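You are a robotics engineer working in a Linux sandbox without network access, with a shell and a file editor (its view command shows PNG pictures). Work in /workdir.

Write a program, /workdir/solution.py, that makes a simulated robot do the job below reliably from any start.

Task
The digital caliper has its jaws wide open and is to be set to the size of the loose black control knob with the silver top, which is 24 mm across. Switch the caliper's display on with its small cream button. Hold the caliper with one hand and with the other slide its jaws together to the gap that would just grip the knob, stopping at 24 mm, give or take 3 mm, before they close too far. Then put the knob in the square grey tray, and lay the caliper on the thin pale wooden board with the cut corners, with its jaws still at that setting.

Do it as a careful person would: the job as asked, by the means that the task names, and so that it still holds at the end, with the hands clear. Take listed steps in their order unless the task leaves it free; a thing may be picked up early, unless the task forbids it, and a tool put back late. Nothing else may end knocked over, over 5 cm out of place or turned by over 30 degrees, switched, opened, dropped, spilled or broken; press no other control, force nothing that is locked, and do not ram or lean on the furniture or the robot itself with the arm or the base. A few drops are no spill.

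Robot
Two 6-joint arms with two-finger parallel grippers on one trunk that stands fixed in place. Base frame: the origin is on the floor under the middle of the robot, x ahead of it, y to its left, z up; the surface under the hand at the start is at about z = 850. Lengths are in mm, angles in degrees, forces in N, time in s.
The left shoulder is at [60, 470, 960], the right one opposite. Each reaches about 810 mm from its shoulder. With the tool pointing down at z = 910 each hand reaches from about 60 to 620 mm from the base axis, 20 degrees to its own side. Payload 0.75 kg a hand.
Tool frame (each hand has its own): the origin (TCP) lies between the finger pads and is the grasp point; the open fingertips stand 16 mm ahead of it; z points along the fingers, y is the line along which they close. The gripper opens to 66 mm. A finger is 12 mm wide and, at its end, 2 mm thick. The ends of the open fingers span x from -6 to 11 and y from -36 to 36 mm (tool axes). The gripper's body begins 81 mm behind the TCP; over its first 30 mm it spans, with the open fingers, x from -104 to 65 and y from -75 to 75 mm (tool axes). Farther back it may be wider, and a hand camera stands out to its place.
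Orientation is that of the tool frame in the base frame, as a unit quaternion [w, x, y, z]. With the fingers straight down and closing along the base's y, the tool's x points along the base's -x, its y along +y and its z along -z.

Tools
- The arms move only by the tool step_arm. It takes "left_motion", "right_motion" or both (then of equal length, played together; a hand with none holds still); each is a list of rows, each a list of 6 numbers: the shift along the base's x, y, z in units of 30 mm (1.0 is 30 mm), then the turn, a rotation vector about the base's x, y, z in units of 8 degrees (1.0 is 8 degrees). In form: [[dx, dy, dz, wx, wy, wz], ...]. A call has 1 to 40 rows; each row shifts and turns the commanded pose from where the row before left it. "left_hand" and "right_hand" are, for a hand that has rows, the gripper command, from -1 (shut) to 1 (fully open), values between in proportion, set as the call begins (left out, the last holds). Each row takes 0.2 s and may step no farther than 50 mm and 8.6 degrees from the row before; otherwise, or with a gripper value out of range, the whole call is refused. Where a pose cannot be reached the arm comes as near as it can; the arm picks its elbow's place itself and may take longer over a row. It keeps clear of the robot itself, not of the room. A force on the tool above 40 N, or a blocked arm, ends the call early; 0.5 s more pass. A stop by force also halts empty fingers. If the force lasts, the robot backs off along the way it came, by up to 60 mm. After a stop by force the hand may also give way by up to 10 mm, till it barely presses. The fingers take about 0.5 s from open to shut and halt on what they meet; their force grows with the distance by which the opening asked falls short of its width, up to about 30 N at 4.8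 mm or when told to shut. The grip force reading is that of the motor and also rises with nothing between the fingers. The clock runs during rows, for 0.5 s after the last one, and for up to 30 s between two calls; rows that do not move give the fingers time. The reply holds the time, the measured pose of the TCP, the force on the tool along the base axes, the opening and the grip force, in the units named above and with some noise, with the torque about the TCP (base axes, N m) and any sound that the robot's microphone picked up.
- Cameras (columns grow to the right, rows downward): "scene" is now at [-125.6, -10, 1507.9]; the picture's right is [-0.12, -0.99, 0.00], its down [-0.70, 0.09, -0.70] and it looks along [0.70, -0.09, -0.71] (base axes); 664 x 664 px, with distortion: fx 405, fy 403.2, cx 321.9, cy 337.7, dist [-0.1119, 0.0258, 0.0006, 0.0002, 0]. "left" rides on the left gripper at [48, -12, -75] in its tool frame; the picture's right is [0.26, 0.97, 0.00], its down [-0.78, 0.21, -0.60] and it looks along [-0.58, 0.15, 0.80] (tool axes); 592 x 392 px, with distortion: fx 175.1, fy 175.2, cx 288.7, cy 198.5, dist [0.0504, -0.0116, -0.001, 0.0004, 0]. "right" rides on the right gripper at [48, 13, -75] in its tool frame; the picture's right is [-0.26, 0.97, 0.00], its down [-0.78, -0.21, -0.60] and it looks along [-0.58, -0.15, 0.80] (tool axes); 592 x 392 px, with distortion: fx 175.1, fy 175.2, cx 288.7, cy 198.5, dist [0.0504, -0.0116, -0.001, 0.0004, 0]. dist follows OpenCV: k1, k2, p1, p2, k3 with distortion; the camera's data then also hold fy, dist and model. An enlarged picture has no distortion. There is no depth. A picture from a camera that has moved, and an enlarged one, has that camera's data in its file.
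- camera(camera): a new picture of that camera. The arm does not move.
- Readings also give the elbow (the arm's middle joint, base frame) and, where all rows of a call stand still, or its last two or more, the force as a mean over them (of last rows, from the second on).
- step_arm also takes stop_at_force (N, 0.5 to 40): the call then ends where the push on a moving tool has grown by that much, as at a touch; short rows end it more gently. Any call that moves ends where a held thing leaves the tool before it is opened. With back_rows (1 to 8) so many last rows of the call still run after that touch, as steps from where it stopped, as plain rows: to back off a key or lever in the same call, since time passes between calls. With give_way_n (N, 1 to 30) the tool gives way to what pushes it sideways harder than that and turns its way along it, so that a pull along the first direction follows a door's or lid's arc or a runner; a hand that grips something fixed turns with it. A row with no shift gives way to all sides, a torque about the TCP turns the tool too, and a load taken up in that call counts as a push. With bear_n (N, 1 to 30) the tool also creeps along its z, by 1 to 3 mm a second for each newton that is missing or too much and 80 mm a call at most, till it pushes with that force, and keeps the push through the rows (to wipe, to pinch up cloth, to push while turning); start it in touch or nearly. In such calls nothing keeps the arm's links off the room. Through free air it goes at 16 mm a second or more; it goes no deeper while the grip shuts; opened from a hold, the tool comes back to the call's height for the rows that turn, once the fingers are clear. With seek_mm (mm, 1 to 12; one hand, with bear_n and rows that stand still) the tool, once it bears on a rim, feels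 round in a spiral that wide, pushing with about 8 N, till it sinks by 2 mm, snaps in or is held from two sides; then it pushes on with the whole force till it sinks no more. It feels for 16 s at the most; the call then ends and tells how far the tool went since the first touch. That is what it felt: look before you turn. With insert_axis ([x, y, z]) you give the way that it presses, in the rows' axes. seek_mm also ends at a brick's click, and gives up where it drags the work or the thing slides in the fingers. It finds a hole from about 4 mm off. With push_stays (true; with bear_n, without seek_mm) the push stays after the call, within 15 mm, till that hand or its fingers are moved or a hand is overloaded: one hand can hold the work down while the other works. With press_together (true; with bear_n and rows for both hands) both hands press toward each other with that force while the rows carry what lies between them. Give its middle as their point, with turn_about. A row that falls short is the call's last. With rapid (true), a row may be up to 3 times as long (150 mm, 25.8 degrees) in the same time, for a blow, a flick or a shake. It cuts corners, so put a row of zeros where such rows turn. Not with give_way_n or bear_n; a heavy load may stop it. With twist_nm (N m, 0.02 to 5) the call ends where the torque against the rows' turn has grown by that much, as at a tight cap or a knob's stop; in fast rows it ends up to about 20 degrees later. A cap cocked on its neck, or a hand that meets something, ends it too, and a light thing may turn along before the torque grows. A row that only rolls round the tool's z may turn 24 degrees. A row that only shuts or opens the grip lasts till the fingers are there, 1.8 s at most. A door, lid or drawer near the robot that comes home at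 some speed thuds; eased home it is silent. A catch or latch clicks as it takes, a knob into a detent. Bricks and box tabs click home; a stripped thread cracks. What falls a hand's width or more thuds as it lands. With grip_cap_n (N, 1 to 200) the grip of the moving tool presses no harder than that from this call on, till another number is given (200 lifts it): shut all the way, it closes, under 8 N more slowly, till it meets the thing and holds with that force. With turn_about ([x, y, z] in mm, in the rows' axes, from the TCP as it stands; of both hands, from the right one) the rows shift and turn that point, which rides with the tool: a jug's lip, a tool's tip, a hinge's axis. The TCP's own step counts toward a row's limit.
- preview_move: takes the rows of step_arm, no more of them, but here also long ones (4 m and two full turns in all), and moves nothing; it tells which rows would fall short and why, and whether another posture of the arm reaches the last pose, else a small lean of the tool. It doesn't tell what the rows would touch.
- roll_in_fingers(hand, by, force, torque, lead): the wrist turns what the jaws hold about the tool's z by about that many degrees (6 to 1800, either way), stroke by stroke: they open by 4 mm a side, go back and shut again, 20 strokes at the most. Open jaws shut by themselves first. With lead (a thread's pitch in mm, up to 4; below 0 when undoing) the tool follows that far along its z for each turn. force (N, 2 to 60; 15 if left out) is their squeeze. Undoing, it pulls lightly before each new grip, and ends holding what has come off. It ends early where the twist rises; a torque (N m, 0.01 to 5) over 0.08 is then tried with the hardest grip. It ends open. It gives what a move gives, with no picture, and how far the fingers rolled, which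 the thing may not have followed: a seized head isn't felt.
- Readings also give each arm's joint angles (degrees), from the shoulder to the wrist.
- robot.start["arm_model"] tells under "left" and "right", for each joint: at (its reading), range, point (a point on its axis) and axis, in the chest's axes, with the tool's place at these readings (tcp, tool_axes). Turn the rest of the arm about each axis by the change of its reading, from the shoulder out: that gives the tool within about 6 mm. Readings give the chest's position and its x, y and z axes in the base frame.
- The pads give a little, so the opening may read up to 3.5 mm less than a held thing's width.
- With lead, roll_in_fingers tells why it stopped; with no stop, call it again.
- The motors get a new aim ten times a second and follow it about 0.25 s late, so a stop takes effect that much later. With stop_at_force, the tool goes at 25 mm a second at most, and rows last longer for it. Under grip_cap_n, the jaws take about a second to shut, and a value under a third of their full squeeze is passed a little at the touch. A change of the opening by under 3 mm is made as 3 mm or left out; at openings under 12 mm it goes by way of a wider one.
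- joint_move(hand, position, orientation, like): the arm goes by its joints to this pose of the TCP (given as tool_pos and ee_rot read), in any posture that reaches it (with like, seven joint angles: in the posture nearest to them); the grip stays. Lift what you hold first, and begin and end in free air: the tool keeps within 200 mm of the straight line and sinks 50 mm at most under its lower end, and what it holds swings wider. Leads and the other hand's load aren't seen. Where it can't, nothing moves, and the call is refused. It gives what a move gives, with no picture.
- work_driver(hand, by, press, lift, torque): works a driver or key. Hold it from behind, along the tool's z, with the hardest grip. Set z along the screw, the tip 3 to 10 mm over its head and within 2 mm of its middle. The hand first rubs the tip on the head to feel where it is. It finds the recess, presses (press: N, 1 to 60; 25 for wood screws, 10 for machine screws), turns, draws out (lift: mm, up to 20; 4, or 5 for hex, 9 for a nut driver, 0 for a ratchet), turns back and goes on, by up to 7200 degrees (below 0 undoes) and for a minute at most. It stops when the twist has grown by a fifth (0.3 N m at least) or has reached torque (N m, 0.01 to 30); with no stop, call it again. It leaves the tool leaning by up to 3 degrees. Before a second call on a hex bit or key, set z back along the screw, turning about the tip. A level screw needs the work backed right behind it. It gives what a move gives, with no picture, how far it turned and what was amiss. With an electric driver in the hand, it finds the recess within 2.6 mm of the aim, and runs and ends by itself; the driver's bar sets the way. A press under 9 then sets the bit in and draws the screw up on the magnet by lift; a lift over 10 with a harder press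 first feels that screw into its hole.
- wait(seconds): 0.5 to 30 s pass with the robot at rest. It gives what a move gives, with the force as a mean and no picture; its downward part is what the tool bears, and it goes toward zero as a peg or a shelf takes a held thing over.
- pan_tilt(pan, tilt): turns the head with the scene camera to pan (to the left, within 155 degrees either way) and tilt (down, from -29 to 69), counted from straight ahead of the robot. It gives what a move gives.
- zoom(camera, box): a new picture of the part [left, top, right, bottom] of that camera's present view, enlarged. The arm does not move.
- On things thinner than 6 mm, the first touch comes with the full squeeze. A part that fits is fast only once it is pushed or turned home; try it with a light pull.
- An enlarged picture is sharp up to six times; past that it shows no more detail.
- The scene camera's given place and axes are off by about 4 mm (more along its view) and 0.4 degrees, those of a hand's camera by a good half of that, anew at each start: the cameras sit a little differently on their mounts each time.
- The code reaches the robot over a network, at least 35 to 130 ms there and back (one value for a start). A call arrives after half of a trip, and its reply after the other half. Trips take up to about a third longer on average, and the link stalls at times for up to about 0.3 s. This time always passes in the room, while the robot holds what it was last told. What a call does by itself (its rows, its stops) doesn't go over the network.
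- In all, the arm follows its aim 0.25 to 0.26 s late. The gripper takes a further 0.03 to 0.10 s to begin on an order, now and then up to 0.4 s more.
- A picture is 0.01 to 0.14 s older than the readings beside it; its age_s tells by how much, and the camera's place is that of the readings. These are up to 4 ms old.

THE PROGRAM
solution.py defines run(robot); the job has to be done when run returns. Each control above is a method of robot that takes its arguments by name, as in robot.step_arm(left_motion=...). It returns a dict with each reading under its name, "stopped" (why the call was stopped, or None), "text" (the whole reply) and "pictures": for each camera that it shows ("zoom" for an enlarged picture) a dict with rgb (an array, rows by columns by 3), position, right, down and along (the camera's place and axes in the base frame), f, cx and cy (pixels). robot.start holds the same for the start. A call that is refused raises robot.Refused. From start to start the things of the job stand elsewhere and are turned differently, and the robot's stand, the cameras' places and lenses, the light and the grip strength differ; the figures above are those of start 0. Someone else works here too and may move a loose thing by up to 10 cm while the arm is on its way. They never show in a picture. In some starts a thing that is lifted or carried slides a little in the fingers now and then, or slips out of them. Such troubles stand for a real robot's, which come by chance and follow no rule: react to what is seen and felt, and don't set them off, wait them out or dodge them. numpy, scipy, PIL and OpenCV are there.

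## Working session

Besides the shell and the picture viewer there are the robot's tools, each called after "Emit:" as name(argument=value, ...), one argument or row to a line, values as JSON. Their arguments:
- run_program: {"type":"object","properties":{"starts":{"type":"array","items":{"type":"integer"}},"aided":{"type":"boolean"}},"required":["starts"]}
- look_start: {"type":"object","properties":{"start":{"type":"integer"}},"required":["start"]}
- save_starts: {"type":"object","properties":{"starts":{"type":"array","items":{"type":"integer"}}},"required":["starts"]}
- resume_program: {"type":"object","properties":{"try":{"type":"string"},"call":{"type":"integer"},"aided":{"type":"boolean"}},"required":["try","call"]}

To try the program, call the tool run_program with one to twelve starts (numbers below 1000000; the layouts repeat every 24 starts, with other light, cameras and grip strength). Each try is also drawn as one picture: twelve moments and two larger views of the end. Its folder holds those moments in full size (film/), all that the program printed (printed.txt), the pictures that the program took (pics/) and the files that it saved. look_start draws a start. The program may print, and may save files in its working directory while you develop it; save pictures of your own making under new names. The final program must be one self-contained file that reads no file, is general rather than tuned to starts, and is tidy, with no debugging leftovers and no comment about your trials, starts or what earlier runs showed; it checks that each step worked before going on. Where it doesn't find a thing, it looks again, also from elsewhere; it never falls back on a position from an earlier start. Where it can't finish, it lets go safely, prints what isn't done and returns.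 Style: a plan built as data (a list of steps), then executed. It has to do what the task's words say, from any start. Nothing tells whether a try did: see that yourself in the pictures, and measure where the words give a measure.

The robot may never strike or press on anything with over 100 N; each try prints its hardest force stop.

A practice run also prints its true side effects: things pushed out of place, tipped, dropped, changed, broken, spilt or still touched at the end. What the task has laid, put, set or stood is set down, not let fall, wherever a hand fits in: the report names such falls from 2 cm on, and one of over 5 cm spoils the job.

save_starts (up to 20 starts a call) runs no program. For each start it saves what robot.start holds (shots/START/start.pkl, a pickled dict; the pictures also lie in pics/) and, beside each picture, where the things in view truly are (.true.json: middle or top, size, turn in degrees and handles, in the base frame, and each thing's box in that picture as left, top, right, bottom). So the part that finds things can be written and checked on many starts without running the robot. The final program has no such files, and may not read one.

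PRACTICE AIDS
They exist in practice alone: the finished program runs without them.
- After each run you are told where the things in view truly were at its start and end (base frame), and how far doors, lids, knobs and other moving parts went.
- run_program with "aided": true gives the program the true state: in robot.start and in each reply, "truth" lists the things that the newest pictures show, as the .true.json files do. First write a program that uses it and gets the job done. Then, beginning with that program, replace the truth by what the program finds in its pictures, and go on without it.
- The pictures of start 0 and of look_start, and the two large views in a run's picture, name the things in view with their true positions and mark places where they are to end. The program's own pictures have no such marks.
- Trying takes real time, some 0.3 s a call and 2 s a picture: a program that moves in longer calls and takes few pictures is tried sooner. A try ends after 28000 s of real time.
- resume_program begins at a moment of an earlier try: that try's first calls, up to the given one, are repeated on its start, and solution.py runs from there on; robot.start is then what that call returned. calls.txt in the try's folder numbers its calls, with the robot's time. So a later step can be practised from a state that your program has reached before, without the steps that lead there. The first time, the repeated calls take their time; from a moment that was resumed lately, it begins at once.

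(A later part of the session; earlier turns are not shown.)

```bash
cd /workdir; ls; wc -l src/*.py dev/*.py; cat dev/build.sh; cat src/a_geometry.py src/b_vision.py
```

```text
dev
pics
runs
shots
solution.py
src
start0
   96 src/a_geometry.py
  219 src/b_vision.py
  180 src/c_things.py
  262 src/d_arms.py
   96 src/e_survey.py
  317 src/f_steps.py
  100 dev/ba.py
   53 dev/bafinger.py
   49 dev/base.py
   16 dev/drop.py
   21 dev/exp_fric.py
   25 dev/exp_nudge.py
   12 dev/forces.py
   32 dev/fric.py
   36 dev/lib.py
   14 dev/mont.py
   12 dev/t_b.py
   33 dev/t_board.py
   22 dev/t_cal.py
   15 dev/t_gap.py
   29 dev/t_plan.py
   16 dev/t_scene.py
   27 dev/t_sight.py
   67 dev/trace.py
   21 dev/util.py
 1770 total
#!/bin/sh
cd /workdir; cat src/*.py $1 > solution.py; python3 -m py_compile solution.py; rm -rf __pycache__
"""Switch a digital caliper on, set it to the size of a knob, and put both away.

The head camera finds the things on the bench. Each hand then fits a model of the thing to
its own camera's picture, which tells where its fingertips truly are, and closes in on that.
Lengths are in mm and angles in degrees; a pose is a 4 x 4 matrix in the base frame.
"""
from dataclasses import dataclass, replace
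from functools import cache, cached_property, partial
from itertools import dropwhile, pairwise, product
from typing import Callable

import cv2
import numpy as np
from scipy.spatial.transform import Rotation

BENCH_Z = 850.0
TARGET_GAP = 24.0


class Retry(Exception):
    """A step did not come off and is to be begun again."""


# ---------------------------------------------------------------- geometry

def make_pose(position=(0, 0, 0), turn=(0, 0, 0)):
    """The pose at a position, turned by a rotation vector."""
    pose = np.eye(4)
    pose[:3, :3] = cv2.Rodrigues(np.radians(np.asarray(turn, float)))[0]
    pose[:3, 3] = position
    return pose


def flat_pose(xy, yaw, height=0.0):
    """The pose of a thing that lies level at a height over the bench."""
    return make_pose((xy[0], xy[1], BENCH_Z + height), (0, 0, yaw))


def raised(pose, height):
    return make_pose((0, 0, height)) @ pose


def carried(pose, points):
    """Points of a frame, in the frame that its pose is given in."""
    return np.asarray(points, float) @ pose[:3, :3].T + pose[:3, 3]


def twist(start, goal):
    """The shift and the rotation vector that take one pose to another."""
    turn = Rotation.from_matrix(goal[:3, :3] @ start[:3, :3].T).as_rotvec(degrees=True)
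    return np.r_[goal[:3, 3] - start[:3, 3], turn]


def distance(pose, other):
    return float(np.linalg.norm(pose[:3, 3] - other[:3, 3]))


def bearing(vector):
    return float(np.degrees(np.arctan2(vector[1], vector[0])))


def yaw_of(pose):
    return bearing(pose[:2, 0])


def levelled(pose, height=0.0):
    return flat_pose(pose[:2, 3], yaw_of(pose), height)


def wrapped(angle):
    return (angle + 180.0) % 360.0 - 180.0


def ramp(value, low, high):
    return np.clip((value - low) / (high - low), 0.0, 1.0)


def box(x0, x1, y0, y1):
    return np.array([(x0, y0), (x1, y0), (x1, y1), (x0, y1)], float)


def disc(x, y, radius, corners=16):
    angles = np.arange(corners) * 2 * np.pi / corners
    return np.c_[x + radius * np.cos(angles), y + radius * np.sin(angles)]


def at_height(outline, height):
    return np.c_[outline, np.full(len(outline), height)]


def depth_inside(outline, pose, point):
    """How far a point lies within the outline of a thing at a pose; below 0 if outside."""
    x, y, _ = carried(np.linalg.inv(pose), point)
    return cv2.pointPolygonTest(np.float32(outline), (x, y), True)


# ---------------------------------------------------------------- pictures

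class View:
    """A picture with its camera, whose given pose may be set right by a correction."""

    def __init__(self, picture, camera, correction=np.eye(4)):
        self.camera, self.correction = camera, correction
        self.rgb = picture["rgb"].astype(np.float32)
        self.eye = carried(correction, picture["position"])
        self.axes = [picture["right"], picture["down"], picture["along"]] @ correction[:3, :3].T
        self.focal = np.array([picture["f"], picture.get("fy", picture["f"])])
        self.middle = np.array([picture["cx"], picture["cy"]])
        self.distortion = picture.get("dist", np.zeros(5))
        self.size = np.array(self.rgb.shape[1::-1])

    def enlarged(self, robot, point, radius):
        """A new picture of the part of this view that lies within radius of a point."""
        half = self.focal[0] * radius / np.linalg.norm(point - self.eye)
        half = np.minimum(max(half, self.size[0] / 12) * self.size / self.size[0], self.size / 2)
        middle = np.clip(self.project(point), half, self.size - half)
        box_ = [int(edge) for edge in (*(middle - half), *(middle + half))]
        return View(robot.zoom(camera=self.camera, box=box_)["pictures"]["zoom"],
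                    self.camera, self.correction)

    def project(self, points):
        """The pixels of points; those out of the lens's field fall far outside the picture."""
        local = (np.asarray(points, float) - self.eye) @ self.axes.T
        depth = np.maximum(local[..., 2], 1.0)
        x, y = local[..., 0] / depth, local[..., 1] / depth
        k1, k2, p1, p2, _ = self.distortion
        r2 = np.minimum(x * x + y * y, 4.5)
        gain = 1 + k1 * r2 + k2 * r2 * r2
        bent = np.stack([x * gain + 2 * p1 * x * y + p2 * (r2 + 2 * x * x),
                         y * gain + p1 * (r2 + 2 * y * y) + 2 * p2 * x * y], -1)
        return self.middle + self.focal * bent

    def shows(self, pixels, border=2):
        return np.all((pixels > border) & (pixels < self.size - 1 - border), axis=-1)

    def sample(self, layer, pixels):
        """A layer's values at a table of pixels, 0 outside the picture."""
        pixels = np.clip(pixels, -1e4, 1e4).astype(np.float32)
        return cv2.remap(self.layers[layer], pixels[..., 0], pixels[..., 1], cv2.INTER_LINEAR)

    @cached_property
    def layers(self):
        """Brightness and kinds of surface, all judged against the bench's wood."""
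        rgb = cv2.GaussianBlur(self.rgb, (0, 0), 0.6)
        light = rgb @ np.float32([0.4, 0.4, 0.2])
        warmth = np.log((rgb[..., 0] + 10) / (rgb[..., 2] + 10))
        bench = (warmth > 0.25) & (light > np.percentile(light, 60))
        if bench.sum() < 100:
            bench = light >= np.percentile(light, 90)
        light = light / max(np.median(light[bench]), 1.0)
        warm = ramp(warmth - np.median(warmth[bench]), -0.42, -0.22)
        tone = np.log(light + 0.05)
        redness = np.log((rgb[..., 0] + 10) / (rgb[..., 1] + 10))
        layers = {"light": light, "tone": tone, "tone_squared": tone ** 2,
                  "wood": warm * ramp(light, 0.28, 0.42),
                  "grey": (1 - warm) * ramp(light, 0.36, 0.56),
                  "redness": np.clip(redness - np.median(redness[bench]), -0.06, 0.06)}
        return {name: layer.astype(np.float32) for name, layer in layers.items()}


@dataclass
class Pattern:
    """How a thing looks from above: solids (part, outline, bottom, top) in painting order,
    and a rating made from the means of a view's layers over those parts."""
    name: str
    height: float
    grain: float
    rate: Callable
    enough: float
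    yaws: np.ndarray
    solids: list


def paint(pattern, yaw, lean, step):
    """Masks of the pattern's parts, as seen from a camera that stands off by lean per mm up."""
    size = int(max(np.hypot(*outline.T).max() + np.hypot(*lean) * abs(pattern.height - bottom)
                   for _, outline, bottom, _ in pattern.solids) / step) + 2
    turn = make_pose(turn=(0, 0, yaw))[:2, :2]
    masks = {}
    for name, outline, bottom, top in pattern.solids:
        corners = np.vstack([outline @ turn.T + lean * (pattern.height - z)
                             for z in (bottom, top)])
        fine = np.zeros((8 * size + 4,) * 2, np.uint8)
        hull = cv2.convexHull(np.round((corners / step + size) * 4 + 1.5).astype(np.int32))
        cv2.fillConvexPoly(fine, hull, 1)
        cover = cv2.resize(fine.astype(np.float32), None, fx=0.25, fy=0.25,
                           interpolation=cv2.INTER_AREA)
        for other in masks:
            masks[other] *= 1 - cover
        masks[name] = masks.get(name, 0) + cover
    return {name: mask / max(mask.sum(), 1e-6) for name, mask in masks.items()}


def uncovered(view, solids, pixels):
    """1 for the pixels that no solid hides, else 0; the solids are given by their corners."""
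    mask = np.ones(view.size[::-1], np.float32)
    for corners in solids:
        cv2.fillConvexPoly(mask, cv2.convexHull(np.int32(view.project(corners).round())), 0)
    return cv2.remap(mask, np.float32(pixels), None, cv2.INTER_NEAREST, borderValue=1)


def search(view, pattern, centre, reach, step, hidden=(), yaws=None, count=1):
    """The best places of a pattern within reach of centre, each as (rating, xy, yaw).
    What lies behind the hidden solids doesn't count."""
    z = BENCH_Z + pattern.height
    lean = (view.eye[:2] - centre) / (view.eye[2] - z)
    rim = int(max(np.hypot(*solid[1].T).max() for solid in pattern.solids) / step) + 2
    nx, ny = (np.broadcast_to(reach, 2) / step).astype(int) + rim
    x, y = np.meshgrid(centre[0] + step * np.arange(-nx, nx + 1),
                       centre[1] + step * np.arange(-ny, ny + 1))
    pixels = view.project(np.dstack([x, y, np.full_like(x, z)]))
    shown = uncovered(view, hidden, pixels)
    plan = {name: view.sample(name, pixels) * shown for name in view.layers} | {"shown": shown}
    yaws = pattern.yaws if yaws is None else yaws
    inner = np.s_[rim:-rim, rim:-rim]
    best, best_yaw = np.zeros(x[inner].shape), np.zeros(x[inner].shape)
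    for yaw in yaws:
        masks = paint(pattern, yaw, lean, step)
        total = cache(lambda part, layer: cv2.filter2D(plan[layer], -1, masks[part])[inner])
        rating = pattern.rate(
            lambda part, layer: total(part, layer) / np.maximum(total(part, "shown"), 0.2))
        best_yaw[rating > best] = yaw
        best = np.maximum(best, rating)
    places = []
    for _ in range(count):
        at = np.unravel_index(best.argmax(), best.shape)
        xy = np.array([x[inner][at], y[inner][at]])
        places.append((float(best[at]), xy, float(best_yaw[at])))
        best[np.hypot(x[inner] - xy[0], y[inner] - xy[1]) < rim * step] = 0
    return places


@dataclass
class Fit:
    """A model's pose as a camera sees it, and how well the picture bears that out."""
    pose: np.ndarray
    gap: float = 0.0
    matched: int = 0
    support: float = 0.0

    def place(self, grip):
        """The pose of a hand whose grip is given in the frame of the part that slides."""
        return self.pose @ make_pose((self.gap, 0, 0)) @ grip

    def with_gap(self, gap):
        """This fit at another gap, the part that slides staying where it is."""
        return replace(self, pose=self.pose @ make_pose((self.gap - gap, 0, 0)), gap=gap)


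@dataclass
class Model:
    """The edges of a thing. outline(eye, gap) gives their visible points, their tangents,
    and how far each moves along x with the gap. A fit must match enough of these points;
    that of a round thing tells nothing about its turn."""
    name: str
    outline: Callable
    enough: int
    is_round: bool = False

    def shows_in(self, fit):
        return fit.support >= 0.5 and fit.matched >= self.enough


def match_edges(view, points, tangents, reach):
    """For each point of an edge the nearest step from dark on its left to bright on its right:
    the point's pixel, the edge's normal, the step's distance along it, a weight, and whether
    the point lies in the open, that is in the picture and not behind something black."""
    pixels = view.project(points)
    along = view.project(points + 0.1 * tangents) - pixels
    normals = along[:, ::-1] * (-1, 1) / (np.linalg.norm(along, axis=1, keepdims=True) + 1e-9)
    offsets = np.arange(-reach - 1, reach + 1.1, 0.5)
    probes = pixels[:, None] + offsets[:, None] * normals[:, None]
    light = view.sample("light", probes)
    slope = np.gradient(light, 0.5, axis=1) * view.shows(probes)
    peak = (slope * np.exp(-0.5 * (offsets / reach) ** 2))[:, 1:-1].argmax(axis=1) + 1
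    before, top, after = (slope[np.arange(len(peak)), peak + k] for k in (-1, 0, 1))
    vertex = 0.5 * (before - after) / np.minimum(before - 2 * top + after, -1e-9)
    weights = ramp(top, 0.02, 0.06) * (top >= before) * (top >= after)
    in_the_open = view.shows(pixels) & (light[:, np.abs(offsets) <= 3].max(axis=1) > 0.35)
    return pixels, normals, offsets[peak] + 0.5 * np.clip(vertex, -1, 1), weights, in_the_open


def fit_edges(view, model, guess, pivot, spread, reaches):
    """Shift and turn a model from a guess until its edges lie on those of the picture.

    spread is the doubt in (shift, turn about pivot, gap) before the fit, and reaches are the
    distances in pixels at which edges are sought, from coarse to fine."""
    to_pivot, from_pivot = make_pose(pivot), make_pose(-np.asarray(pivot, float))
    stiffness = np.diag(1.0 / np.repeat(spread, (3, 3, 1)) ** 2)

    def posed(change):
        return guess.pose @ to_pivot @ make_pose(change[:3], change[3:6]) @ from_pivot

    change = np.zeros(7)
    for reach in np.repeat(reaches, 2):
        now = posed(change)
        eye = carried(np.linalg.inv(now), view.eye)
        points, tangents, slides = model.outline(eye, guess.gap + change[6])
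        pixels, normals, offsets, weights, in_the_open = match_edges(
            view, carried(now, points), tangents @ now[:3, :3].T, reach)
        columns = []
        for nudge in 0.01 * np.eye(7):
            moved = carried(posed(change + nudge), points + np.outer(slides, (nudge[6], 0, 0)))
            columns.append(((view.project(moved) - pixels) * normals).sum(axis=1) / 0.01)
        jacobian, update, scale = np.array(columns).T, np.zeros(7), reach / 4
        for _ in range(5):
            misses = offsets - jacobian @ update
            trust = weights / (1 + (misses / scale) ** 2) ** 2 / (2 * scale) ** 2
            normal = jacobian.T @ (jacobian * trust[:, None]) + stiffness
            update = np.linalg.solve(normal, jacobian.T @ (trust * offsets) - stiffness @ change)
        change += update
    matched = int(((weights > 0.3) & (np.abs(misses) < 0.4 * reaches[-1]) & in_the_open).sum())
    return Fit(posed(change), guess.gap + change[6], matched, matched / max(in_the_open.sum(), 1))
```

```bash
cd /workdir; cat src/c_things.py src/e_survey.py
```

```text
# ---------------------------------------------------------------- the things

# The caliper's frame: the origin lies under the middle of the beam at the fixed jaw's face,
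# x runs to the tail and the jaws point along -y. The slider's frame lies the gap further on.
FIXED_JAW = np.array([(0, 12), (-8, 22), (-10, -8), (-4, -47), (0, -47), (0, -11)], float)
MOVING_JAW = np.array([(0, -17), (0, -47), (4, -47), (15.5, -17)], float)
SCALE = box(1.9, 212.8, -6.6, 6.6)
TAIL_CAP = box(214.4, 220.6, -8.8, 8.8)
CASE = box(1.5, 62.5, -14, 14)
DISPLAY = box(7.8, 43.8, -6, 8)
BEAM_TOP, CASE_TOP = 3.8, 13.0
CREAM_BUTTON = np.array([33.8, -10.2, 14.0])
CALIPER_MIDDLE = np.array([105.0, -12.5, 0.0])
CALIPER_BALANCE = np.array([75.0, -3.0, 0.0])
CALIPER_OUTLINE = np.array([(-8, 22), (-10, -8), (-4, -47), (75, -47), (221, -9), (221, 9)], float)

BOARD_HALF = np.array([(76, 0), (75, 6), (55, 41), (50, 47), (42, 49.5), (-62, 45.5),
                       (-71, 41), (-75, 33)])
BOARD_OUTLINE = np.vstack([BOARD_HALF, BOARD_HALF[::-1] * (1, -1)])
BOARD_TOP, KNOB_TOP, TRAY_TOP, TRAY_FLOOR = 8.0, 14.0, 25.0, 4.0
TRAY_RIM = box(-56, 56, -51, 51)
KNOB_FOOT = disc(0, 0, 12)


def brighter(mean, part, other, full):
    """How clearly one part is brighter than another, from 0 to nearly 1."""
    return np.tanh(np.maximum(mean(part, "tone") - mean(other, "tone"), 0) / full)


def rate_slider(mean):
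    return (brighter(mean, "display", "case", 0.6) * brighter(mean, "around", "case", 0.8)
            * brighter(mean, "around", "jaw", 0.6) * mean("around", "wood")
            * mean("scale", "grey") * mean("display", "grey"))


def rate_knob(mean):
    return (brighter(mean, "top", "body", 0.6) * brighter(mean, "around", "body", 0.7)
            * mean("top", "grey"))


def rate_tray(mean):
    return (mean("around", "wood") * (1 - mean("inside", "wood")) ** 2
            * ramp(mean("inside", "light"), 0.25, 0.4))


def rate_board(mean):
    unevenness = mean("face", "tone_squared") - mean("face", "tone") ** 2
    paleness = mean("around", "redness") - mean("face", "redness")
    return (brighter(mean, "face", "figure", 0.08) * brighter(mean, "face", "side", 0.4)
            * ramp(paleness, -0.02, 0.05) * ramp(unevenness, 0.025, 0.003)
            * mean("face", "wood") ** 4 * mean("figure", "wood") ** 4)


SLIDER = Pattern("caliper", CASE_TOP, 2.5, rate_slider, 0.25, np.arange(0, 360, 8), [
    ("around", box(-14, 78, -54, 22), 0, 0),
    ("beam", box(-14, 78, -8, 8), 0, BEAM_TOP),
    ("scale", box(-14, 78, -6, 6), BEAM_TOP, BEAM_TOP),
    ("jaw", MOVING_JAW, 0, BEAM_TOP),
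    ("case", CASE, 0, CASE_TOP),
    ("display", DISPLAY, CASE_TOP, CASE_TOP)])
KNOB = Pattern("knob", KNOB_TOP, 1.5, rate_knob, 0.35, np.zeros(1), [
    ("around", disc(0, 0, 19), 0, KNOB_TOP),
    ("body", KNOB_FOOT, 0, 3),
    ("body", disc(0, 0, 9.5), 0, KNOB_TOP),
    ("top", disc(0, 0, 6.7), KNOB_TOP, KNOB_TOP)])
TRAY = Pattern("tray", TRAY_TOP, 4.0, rate_tray, 0.65, np.arange(0, 180, 10), [
    ("around", TRAY_RIM * 1.2, 0, TRAY_TOP),
    ("wall", TRAY_RIM, 0, TRAY_TOP),
    ("inside", TRAY_RIM, TRAY_TOP, TRAY_TOP)])
BOARD = Pattern("board", BOARD_TOP, 3.0, rate_board, 0.4, np.arange(0, 360, 6), [
    ("around", BOARD_OUTLINE * (1.2, 1.3), 0, BOARD_TOP),
    ("side", BOARD_OUTLINE, 0, BOARD_TOP),
    ("face", BOARD_OUTLINE * 0.98, BOARD_TOP, BOARD_TOP),
    ("figure", disc(0, -3, 23) * (1.5, 1), BOARD_TOP, BOARD_TOP)])


def edge_table(chain, top, bottom=None, slides=0, closed=False, spacing=2.5):
    """Rows (x, y, tangent x, tangent y, top, bottom, slides) along an anticlockwise outline:
    that of a black solid, or with no bottom that of a bright patch on black."""
    chain = np.asarray(chain, float)
    if bottom is None:
        chain, bottom = chain[::-1], top
    rows = []
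    for start, end in zip(chain, np.roll(chain, -1, axis=0) if closed else chain[1:]):
        length = np.linalg.norm(end - start)
        count = max(1, int(length / spacing))
        rows += [(*(start + (end - start) * (k + 0.5) / count), *((end - start) / length),
                  top, bottom, slides) for k in range(count)]
    return np.array(rows)


def outline_from(table, eye, gap):
    """The table's edges as seen from eye: a wall that faces the eye ends at its foot."""
    xy = table[:, :2] + np.outer(table[:, 6], (gap, 0))
    faces_eye = ((eye[:2] - xy) * table[:, [3, 2]] * (1, -1)).sum(axis=1) > 0
    points = np.c_[xy, np.where(faces_eye, table[:, 5], table[:, 4])]
    return points, np.c_[table[:, 2:4], np.zeros(len(table))], table[:, 6]


CALIPER_EDGES = np.vstack([
    edge_table(SCALE, BEAM_TOP, closed=True),
    edge_table([(4, -7.8), (210, -7.8)], BEAM_TOP, 0, spacing=5),
    edge_table([(210, 7.8), (4, 7.8)], BEAM_TOP, 0, spacing=5),
    edge_table(FIXED_JAW, 3.4, 0),
    edge_table(TAIL_CAP, 5.5, 0),
    edge_table(MOVING_JAW, 3.4, 0, slides=1),
    edge_table(DISPLAY, CASE_TOP, slides=1, closed=True, spacing=2),
    edge_table(disc(*CREAM_BUTTON[:2], 3.15, 12), 13.7, slides=1, closed=True)])
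KNOB_EDGES = np.vstack([
    edge_table(disc(0, 0, 6.8, 32), KNOB_TOP, closed=True),
    edge_table(disc(0, 0, 11.9, 32), 2.5, 0, closed=True)])


def passes_through(points, eye, low, high):
    """Whether the sight line from each point to the eye runs through a box."""
    sight = eye - points + 1e-9
    near, far = np.sort([(low - points) / sight, (high - points) / sight], axis=0)
    return np.maximum(near.max(axis=1), 0) < far.min(axis=1)


def caliper_outline(eye, gap):
    points, tangents, slides = outline_from(CALIPER_EDGES, eye, gap)
    seen = ~passes_through(points, eye, (gap, -15, -1), (gap + 64, 15, CASE_TOP - 0.5))
    return points[seen], tangents[seen], slides[seen]


def knob_outline(eye, gap):
    points, tangents, slides = outline_from(KNOB_EDGES, eye, gap)
    seen = ~passes_through(points, eye, (-8, -8, 0), (8, 8, KNOB_TOP - 0.5))
    return points[seen], tangents[seen], slides[seen]


CALIPER_MODEL = Model("caliper", caliper_outline, enough=70)
KNOB_MODEL = Model("knob", knob_outline, enough=22, is_round=True)


def finger_model(width):
    """The model of both fingertips' outlines in the tool frame, at an opening."""
    outline = np.array([(14.15, 12.5, -10), (8.7, 1.9, 16), (8.7, 0, 16), (-1, 0, 16),
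                        (-6, 0, -10)]) + (0, width / 2, 0)
    points, tangents = [], []
    for side, (corner, count) in product((1, -1), ((0, 14), (2, 6), (3, 14))):
        start, end = outline[corner:corner + 2] * (1, side, 1)
        points += list(np.linspace(start, end, count + 2)[1:-1])
        tangents += [side * (end - start) / np.linalg.norm(end - start)] * count
    edges = np.array(points), np.array(tangents), np.zeros(len(points))
    return Model("fingers", lambda eye, gap: edges, enough=30)


def gauge(view, caliper, gaps):
    """Of several gaps the one at which the edges across the caliper's beam show best."""
    def evidence(fit):
        eye = carried(np.linalg.inv(fit.pose), view.eye)
        points, tangents, slides = caliper_outline(eye, fit.gap)
        across = (slides == 0) & (np.abs(tangents[:, 0]) < 0.7)
        _, _, offsets, weights, _ = match_edges(view, carried(fit.pose, points[across]),
                                                tangents[across] @ fit.pose[:3, :3].T, 3)
        return np.sum(weights / (1 + (offsets / 1.5) ** 2))

    return max((caliper.with_gap(gap) for gap in gaps), key=evidence)


def display_contrast(view, caliper):
    """How much darker than its ground the figures on the caliper's display are, from 0 to 1."""
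    x, y = np.meshgrid(np.arange(10, 42, 0.5), np.arange(-4, 6.1, 0.5))
    points = np.dstack([x + caliper.gap, y, np.full_like(x, CASE_TOP)])
    light = view.sample("light", view.project(carried(caliper.pose, points)))
    return 1 - np.percentile(light, 10) / np.percentile(light, 90)


def caliper_solids(caliper, rim):
    """The corners of the caliper's convex parts in the base frame, each widened by a rim."""
    parts = ((FIXED_JAW, BEAM_TOP), (box(0, 221, -9, 9), BEAM_TOP),
             (MOVING_JAW + (caliper.gap, 0), BEAM_TOP),
             (box(0, 63, -20, 14) + (caliper.gap, 0), CASE_TOP))
    widened = [((outline[:, None] + disc(0, 0, rim, 8)).reshape(-1, 2), top)
               for outline, top in parts]
    return [carried(caliper.pose, np.vstack([at_height(outline, 0), at_height(outline, top)]))
            for outline, top in widened]


# ---------------------------------------------------------------- finding the things

SEARCH_WINDOWS = [np.array((430.0, y)) for y in (-330, -30, 270)]
SEARCH_REACH = (270, 150)


def confirm(view, pattern, hidden, pose, enough):
    """The view and a pattern's exact pose near a rough one, if it rates well enough there."""
    rating, xy, yaw = search(view, pattern, pose[:2, 3], 6, 0.5 * pattern.grain, hidden,
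                             yaws=yaw_of(pose) + np.arange(-6, 7, 2))[0]
    return (view, flat_pose(xy, yaw)) if rating > enough else None


class Survey:
    """Where the things lie while both hands stand back; each is sought when first asked for."""

    def __init__(self, robot, hands, last_seen):
        self.robot, self.hands, self.last_seen = robot, hands, last_seen
        self.overview = View(robot.camera(camera="scene")["pictures"]["scene"], "scene")

    def seek_in(self, view, pattern, hidden):
        """An enlarged view of a pattern and its pose, or None if this view doesn't show it."""
        places = [place for centre in SEARCH_WINDOWS for place in
                  search(view, pattern, centre, SEARCH_REACH, pattern.grain, hidden, count=2)]
        for _, xy, _ in sorted(places, key=lambda place: -place[0])[:4]:
            close = view.enlarged(self.robot, np.r_[xy, BENCH_Z], 190)
            _, xy, yaw = search(close, pattern, xy, 25, 0.6 * pattern.grain, hidden)[0]
            if found := confirm(close, pattern, hidden, flat_pose(xy, yaw), pattern.enough):
                return found
        return None

    def find(self, pattern, hidden=()):
        """Seek a pattern all over the head's picture, then half hidden where it last showed,
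        and failing that with each hand's camera."""
        found = self.seek_in(self.overview, pattern, hidden)
        if found is None and pattern.name in self.last_seen:
            pose = self.last_seen[pattern.name]
            close = self.overview.enlarged(self.robot, pose[:3, 3], 190)
            found = confirm(close, pattern, hidden, pose, pattern.enough / 2.5)
        for hand in self.hands:
            if found is None:
                hand.move(hand.lookout)
                found = self.seek_in(hand.look(), pattern, hidden)
                hand.stand_back()
        if found is None:
            raise Retry(f"the {pattern.name} is nowhere to be seen")
        self.last_seen[pattern.name] = found[1]
        return found

    @cached_property
    def caliper_sighting(self):
        view, slider = self.find(SLIDER)
        fit = fit_edges(view, CALIPER_MODEL, Fit(slider).with_gap(45), (75, 0, 5),
                        (4, 2, 0.01), (8, 5, 3, 2))
        fit = fit_edges(view, CALIPER_MODEL, gauge(view, fit, np.arange(0, 150, 0.5)),
                        CALIPER_MIDDLE, (4, 2, 2), (4, 3, 2))
        if not CALIPER_MODEL.shows_in(fit):
            raise Retry("the caliper's outline is unclear")
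        return view, fit

    @property
    def caliper(self):
        fit = self.caliper_sighting[1]
        return replace(fit, pose=levelled(fit.pose))

    @property
    def caliper_parts(self):
        return caliper_solids(self.caliper_sighting[1], rim=4)

    @cached_property
    def tray(self):
        return self.find(TRAY)[1]

    @cached_property
    def knob(self):
        return self.find(KNOB, self.caliper_parts)[1]

    @cached_property
    def board(self):
        return self.find(BOARD, self.caliper_parts)[1]

    def display_is_on(self):
        return display_contrast(*self.caliper_sighting) > 0.25

    def jaws_are_set(self):
        return -1.9 < self.caliper.gap - TARGET_GAP < 2.6

    def knob_is_in_tray(self):
        return depth_inside(TRAY_RIM, self.tray, self.knob[:3, 3]) > 8

    def caliper_is_on_board(self):
        points = carried(self.caliper.pose, [CALIPER_MIDDLE, CALIPER_BALANCE])
        return (min(depth_inside(BOARD_OUTLINE, self.board, point) for point in points) > 15
                and np.linalg.norm(points[0, :2] - self.board[:2, 3]) < 32)
```

```bash
cd /workdir; cat src/d_arms.py
```

```text
# ---------------------------------------------------------------- arms and hands

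JOINTS = [0, 1, 3, 4, 5, 6]
ROW_UNITS = np.repeat((30.0, 8.0), 3)
STILL_ROW = [0.0] * 6
SINK_STEP = 1.5
SINKING_FRICTION = 5.0  # N that the joints' friction adds to the force read on the way down
FULL_OPENING = 66.0
FINGER_PAD = np.array([3.8, 0.0, 10.0])
FINGER_EDGE = np.array([8.7, 0.0, 16.0])
JOINT_DOUBT = np.array([1.0, 1.0, 1.5, 3.0, 3.0, 3.0])
SIGHT_DOUBT = np.array([4.0, 4.0, 2.0, 1.0, 1.0, 1.0])


def hand_pose(xy, height, heading, lean, aligned=FINGER_PAD):
    """A hand that points down, with its camera toward heading and leaning that way. The tool
    point aligned stands over xy, and the lowest edge of the fingertips is at height."""
    pose = (make_pose(turn=(0, 0, heading)) @ make_pose(turn=(180, 0, 0))
            @ make_pose(turn=(0, -lean, 0)))
    pose[:3, 3] = np.r_[xy - carried(pose, aligned)[:2], height - carried(pose, FINGER_EDGE)[2]]
    return pose


class Arm:
    """The kinematics of one arm."""

    def __init__(self, model, chest):
        self.points = np.array(model["point"])[JOINTS] + chest
        self.axes = np.array(model["axis"])[JOINTS]
        self.first_angles = np.array(model["at"])[JOINTS]
        self.shoulder = self.points[1]
        self.tool = make_pose(np.add(model["tcp"], chest),
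                              Rotation.from_matrix(np.transpose(model["tool_axes"]))
                              .as_rotvec(degrees=True))
        self.low, self.high = np.array(model["range"])[JOINTS].T
        self.low[[2, 4]] = 15, 5  # neither the elbow nor the wrist may come straight

    def forward(self, angles, frame=np.eye(4)):
        """The pose of the tool or of a frame on it, and its twist for a degree of each joint."""
        pose, points, axes = np.eye(4), [], []
        for point, axis, turn in zip(self.points, self.axes, angles - self.first_angles):
            points.append(carried(pose, point))
            axes.append(pose[:3, :3] @ axis)
            pose = pose @ make_pose(point, axis * turn) @ make_pose(-point)
        pose = pose @ self.tool @ frame
        return pose, np.c_[np.radians(np.cross(axes, pose[:3, 3] - points)), axes].T

    def inverse(self, pose, angles):
        """The joint angles for a pose, sought from nearby ones; None if there are none."""
        for _ in range(12):
            reached, jacobian = self.forward(angles)
            change = np.linalg.lstsq(jacobian, twist(reached, pose), rcond=None)[0]
            angles = angles + np.clip(change, -20, 20)
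            if np.abs(change).max() < 0.2:
                return angles
        return None

    def play(self, pose):
        """The lead that overcomes each joint's friction; the shoulder's grows with its load."""
        reach = np.linalg.norm(pose[:2, 3] - self.shoulder[:2])
        return np.array([0.11, 0.55 + reach / 850, 0.35, 0.12, 0.2, 0.15])

    def glide(self, start, goal, step):
        """Poses along a straight line. They turn the way round that the wrist can roll."""
        toward = [bearing(self.shoulder - pose[:3, 3]) for pose in (start, goal)]
        swing = (wrapped(yaw_of(goal) - toward[1]) - wrapped(yaw_of(start) - toward[0])
                 + wrapped(toward[1] - toward[0]))
        tilt = twist(start, make_pose(turn=(0, 0, -swing)) @ goal)[3:]
        count = int(max(distance(start, goal), 3.5 * np.hypot(swing, np.linalg.norm(tilt))) / step)
        poses = []
        for share in np.linspace(0, 1, count + 2)[1:]:
            pose = make_pose(turn=(0, 0, share * swing)) @ make_pose(turn=share * tilt) @ start
            pose[:3, 3] = (1 - share) * start[:3, 3] + share * goal[:3, 3]
            poses.append(pose)
        return poses

    def route(self, angles, stops, step, margin=0.0):
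        """Joint angles along straight lines through stops; None if they near their limits."""
        route = [angles]
        for start, goal in pairwise([self.forward(angles)[0], *stops]):
            for pose in self.glide(start, goal, step):
                angles = self.inverse(pose, angles)
                if angles is None or min(*(angles - self.low), *(self.high - angles)) < margin:
                    return None
                route.append(angles)
        return np.array(route)


class Hand:
    """One arm with its gripper and camera. The joints are soft and have friction, so each is
    aimed ahead of its goal by its play and by a bias that is learnt from the readings. Each
    also stands off from its reading by an offset, which is learnt from the hand's pictures."""

    def __init__(self, robot, readings, side):
        self.robot, self.readings, self.side = robot, readings, side
        self.arm = Arm(readings["arm_model"][side], readings["chest position"])
        self.rest = hand_pose((300, 0.94 * self.arm.shoulder[1]), BENCH_Z + 195, 180, 0)
        self.lookout = hand_pose((400, 0.3 * self.arm.shoulder[1]), BENCH_Z + 170, 180, -10)
        self.aim = self.read_pose
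        self.bias, self.offsets = np.zeros(6), np.zeros(6)
        self.camera_shift = np.zeros(3)
        self.gripped_at = None

    def reading(self, name):
        return self.readings[f"{self.side}_{name}"]

    @property
    def read_pose(self):
        turn = Rotation.from_quat(np.roll(self.reading("ee_rot"), -1))
        return make_pose(self.reading("tool_pos"), turn.as_rotvec(degrees=True))

    @property
    def angles(self):
        angles = np.array(self.reading("joint angles"))[JOINTS]
        exact = self.arm.inverse(self.read_pose, angles)
        return (angles if exact is None else exact) + self.offsets

    @property
    def pose(self):
        return self.arm.forward(self.angles)[0]

    def calibrate(self, seen, known):
        """Learn the offsets from how the hand's camera sees a known pose.
        Gives the correction that this makes to what the camera has seen."""
        angles, before, change = self.angles, self.pose, np.zeros(6)
        for _ in range(3):
            pose, jacobian = self.arm.forward(angles + change, np.linalg.inv(before) @ seen)
            gain = (jacobian * JOINT_DOUBT ** 2).T
            change = gain @ np.linalg.solve(jacobian @ gain + np.diag(SIGHT_DOUBT ** 2),
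                                            twist(pose, known) + jacobian @ change)
        self.offsets += change
        return self.pose @ np.linalg.inv(before)

    def can_reach(self, *stops):
        return self.arm.route(self.angles, stops, step=80, margin=15) is not None

    def halt(self, reason):
        """After a stop the robot aims at the pose that the tool has got to."""
        self.aim, self.bias = self.read_pose, np.zeros(6)
        raise Retry(reason)

    def send(self, rows, **options):
        try:
            self.readings.update(self.robot.step_arm(**{f"{self.side}_motion": rows}, **options))
        except self.robot.Refused as refusal:
            raise Retry(str(refusal)) from refusal
        if self.readings["stopped"]:
            self.halt(self.readings["stopped"])

    def follow(self, aims):
        rows = []
        for start, goal in pairwise([self.aim, *aims]):
            row = twist(start, goal) / ROW_UNITS
            parts = int(max(np.linalg.norm(row[:3]) / 1.5, np.linalg.norm(row[3:]))) + 1
            rows += [(row / parts).tolist()] * parts
        for first in range(0, len(rows), 38):
            self.send(rows[first:first + 38] + [STILL_ROW] * 2)
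        self.aim = aims[-1]

    def nudge(self, shift):
        """Go on a little in the direction of the last move."""
        self.follow([make_pose(shift) @ self.aim])

    def move(self, goal, step=22.0):
        """Go along a straight line, by step in each row."""
        route = self.arm.route(self.angles, [goal], step)
        if route is None:
            raise Retry(f"the {self.side} hand cannot get there")
        ways = np.sign(np.diff(route, axis=0)) * (np.ptp(route, axis=0) > 0.08)
        plays = np.linspace(self.arm.play(self.pose), self.arm.play(goal), len(route))
        aimed = route + self.bias + plays * np.vstack([ways[0], ways])
        self.follow([self.arm.forward(angles - self.offsets)[0] for angles in aimed])
        if distance(self.pose, goal) > 45:
            self.halt(f"the {self.side} hand fell short")
        self.learn_bias(aimed[-1], ways[-1], self.angles - route[0])

    def learn_bias(self, aimed, ways, went):
        """A joint that went its way trails its aim by its whole play, any other by less."""
        lead, play = aimed - self.angles, self.arm.play(self.pose)
        self.bias = np.where(went * ways > 0.2, lead - play * ways,
                             np.clip(self.bias, lead - play, lead + play))

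    def travel(self, goal):
        """Go slowly and in short legs, which keeps the tool close to its line."""
        for stop in self.arm.glide(self.pose, goal, 90):
            self.move(stop, step=12)

    def sink(self, goal):
        """Aim a little lower, and sideways toward the upright line through a goal."""
        self.nudge((*0.7 * twist(self.pose, goal)[:2], -SINK_STEP))

    def descend(self, goal, above, below, push):
        """Go down from above a pose to below it, in small steps that don't swing about the way.
        Ends early, and says so, if the tool bears on something with that push."""
        self.move(raised(goal, min(self.pose[2, 3] - goal[2, 3] - 4, above)), step=6)
        friction = max(self.reading("force")[2], SINKING_FRICTION)
        for _ in range(40):
            height = self.pose[2, 3]
            if height < goal[2, 3] - below + SINK_STEP / 2:
                break
            self.sink(goal)
            if self.reading("force")[2] > friction + push and height - self.pose[2, 3] < 1:
                return True
        return False

    def come_down(self, goal):
        self.descend(goal, above=6, below=0, push=5)
        if self.pose[2, 3] > goal[2, 3] + 4:
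            raise Retry(f"something is in the {self.side} hand's way")

    def touch_down(self, goal, doubt, push=3.5):
        """Go down to a pose whose height is in doubt, until the tool bears on something."""
        if not self.descend(goal, above=doubt + 3, below=doubt + 8, push=push):
            raise Retry(f"the {self.side} hand felt nothing under it")

    def ease_off(self):
        """Stay in place without pressing."""
        self.follow([self.arm.forward(self.angles + self.bias - self.offsets)[0]])

    def open_to(self, width):
        self.send([STILL_ROW], **{f"{self.side}_hand": 2 * width / FULL_OPENING - 1})

    def grip(self, width):
        self.open_to(0)
        self.gripped_at = self.pose
        if abs(self.reading("width") - width) > 5:
            raise Retry(f"the {self.side} hand missed its grip")

    def let_go(self):
        self.open_to(min(max(self.reading("width"), 20) + 18, FULL_OPENING))
        self.gripped_at = None
        self.move(raised(self.pose, 35), step=8)

    def put_back(self):
        """Let go of what the hand has gripped; if it is in the air, where it was taken."""
        origin = self.gripped_at
        if self.reading("width") > 8 and self.pose[2, 3] > origin[2, 3] + 12:
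            self.gripped_at = self.pose
            self.travel(raised(origin, self.pose[2, 3] - origin[2, 3]))
            self.touch_down(origin, doubt=8)
        self.let_go()

    def stand_back(self):
        if distance(self.pose, self.rest) > 45:
            if self.pose[2, 3] < BENCH_Z + 80:
                self.move(raised(self.pose, 50))
            self.move(self.rest, step=30)
        if self.reading("width") < FULL_OPENING - 3:
            self.open_to(FULL_OPENING)

    def look(self):
        """A picture, with the camera's place set right by where it shows the fingers."""
        picture = self.robot.camera(camera=self.side)["pictures"][self.side]
        pose, from_reading = self.pose, np.linalg.inv(self.read_pose)
        if self.reading("width") > FULL_OPENING - 3:
            model = finger_model(self.reading("width"))
            fingers = fit_edges(View(picture, self.side, pose @ from_reading), model, Fit(pose),
                                FINGER_EDGE, (3, 0.1, 0.01), (14, 10, 6, 4, 2))
            if fingers.matched >= model.enough:
                self.camera_shift = carried(np.linalg.inv(fingers.pose), pose[:3, 3])
        return View(picture, self.side, pose @ make_pose(self.camera_shift) @ from_reading)
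```

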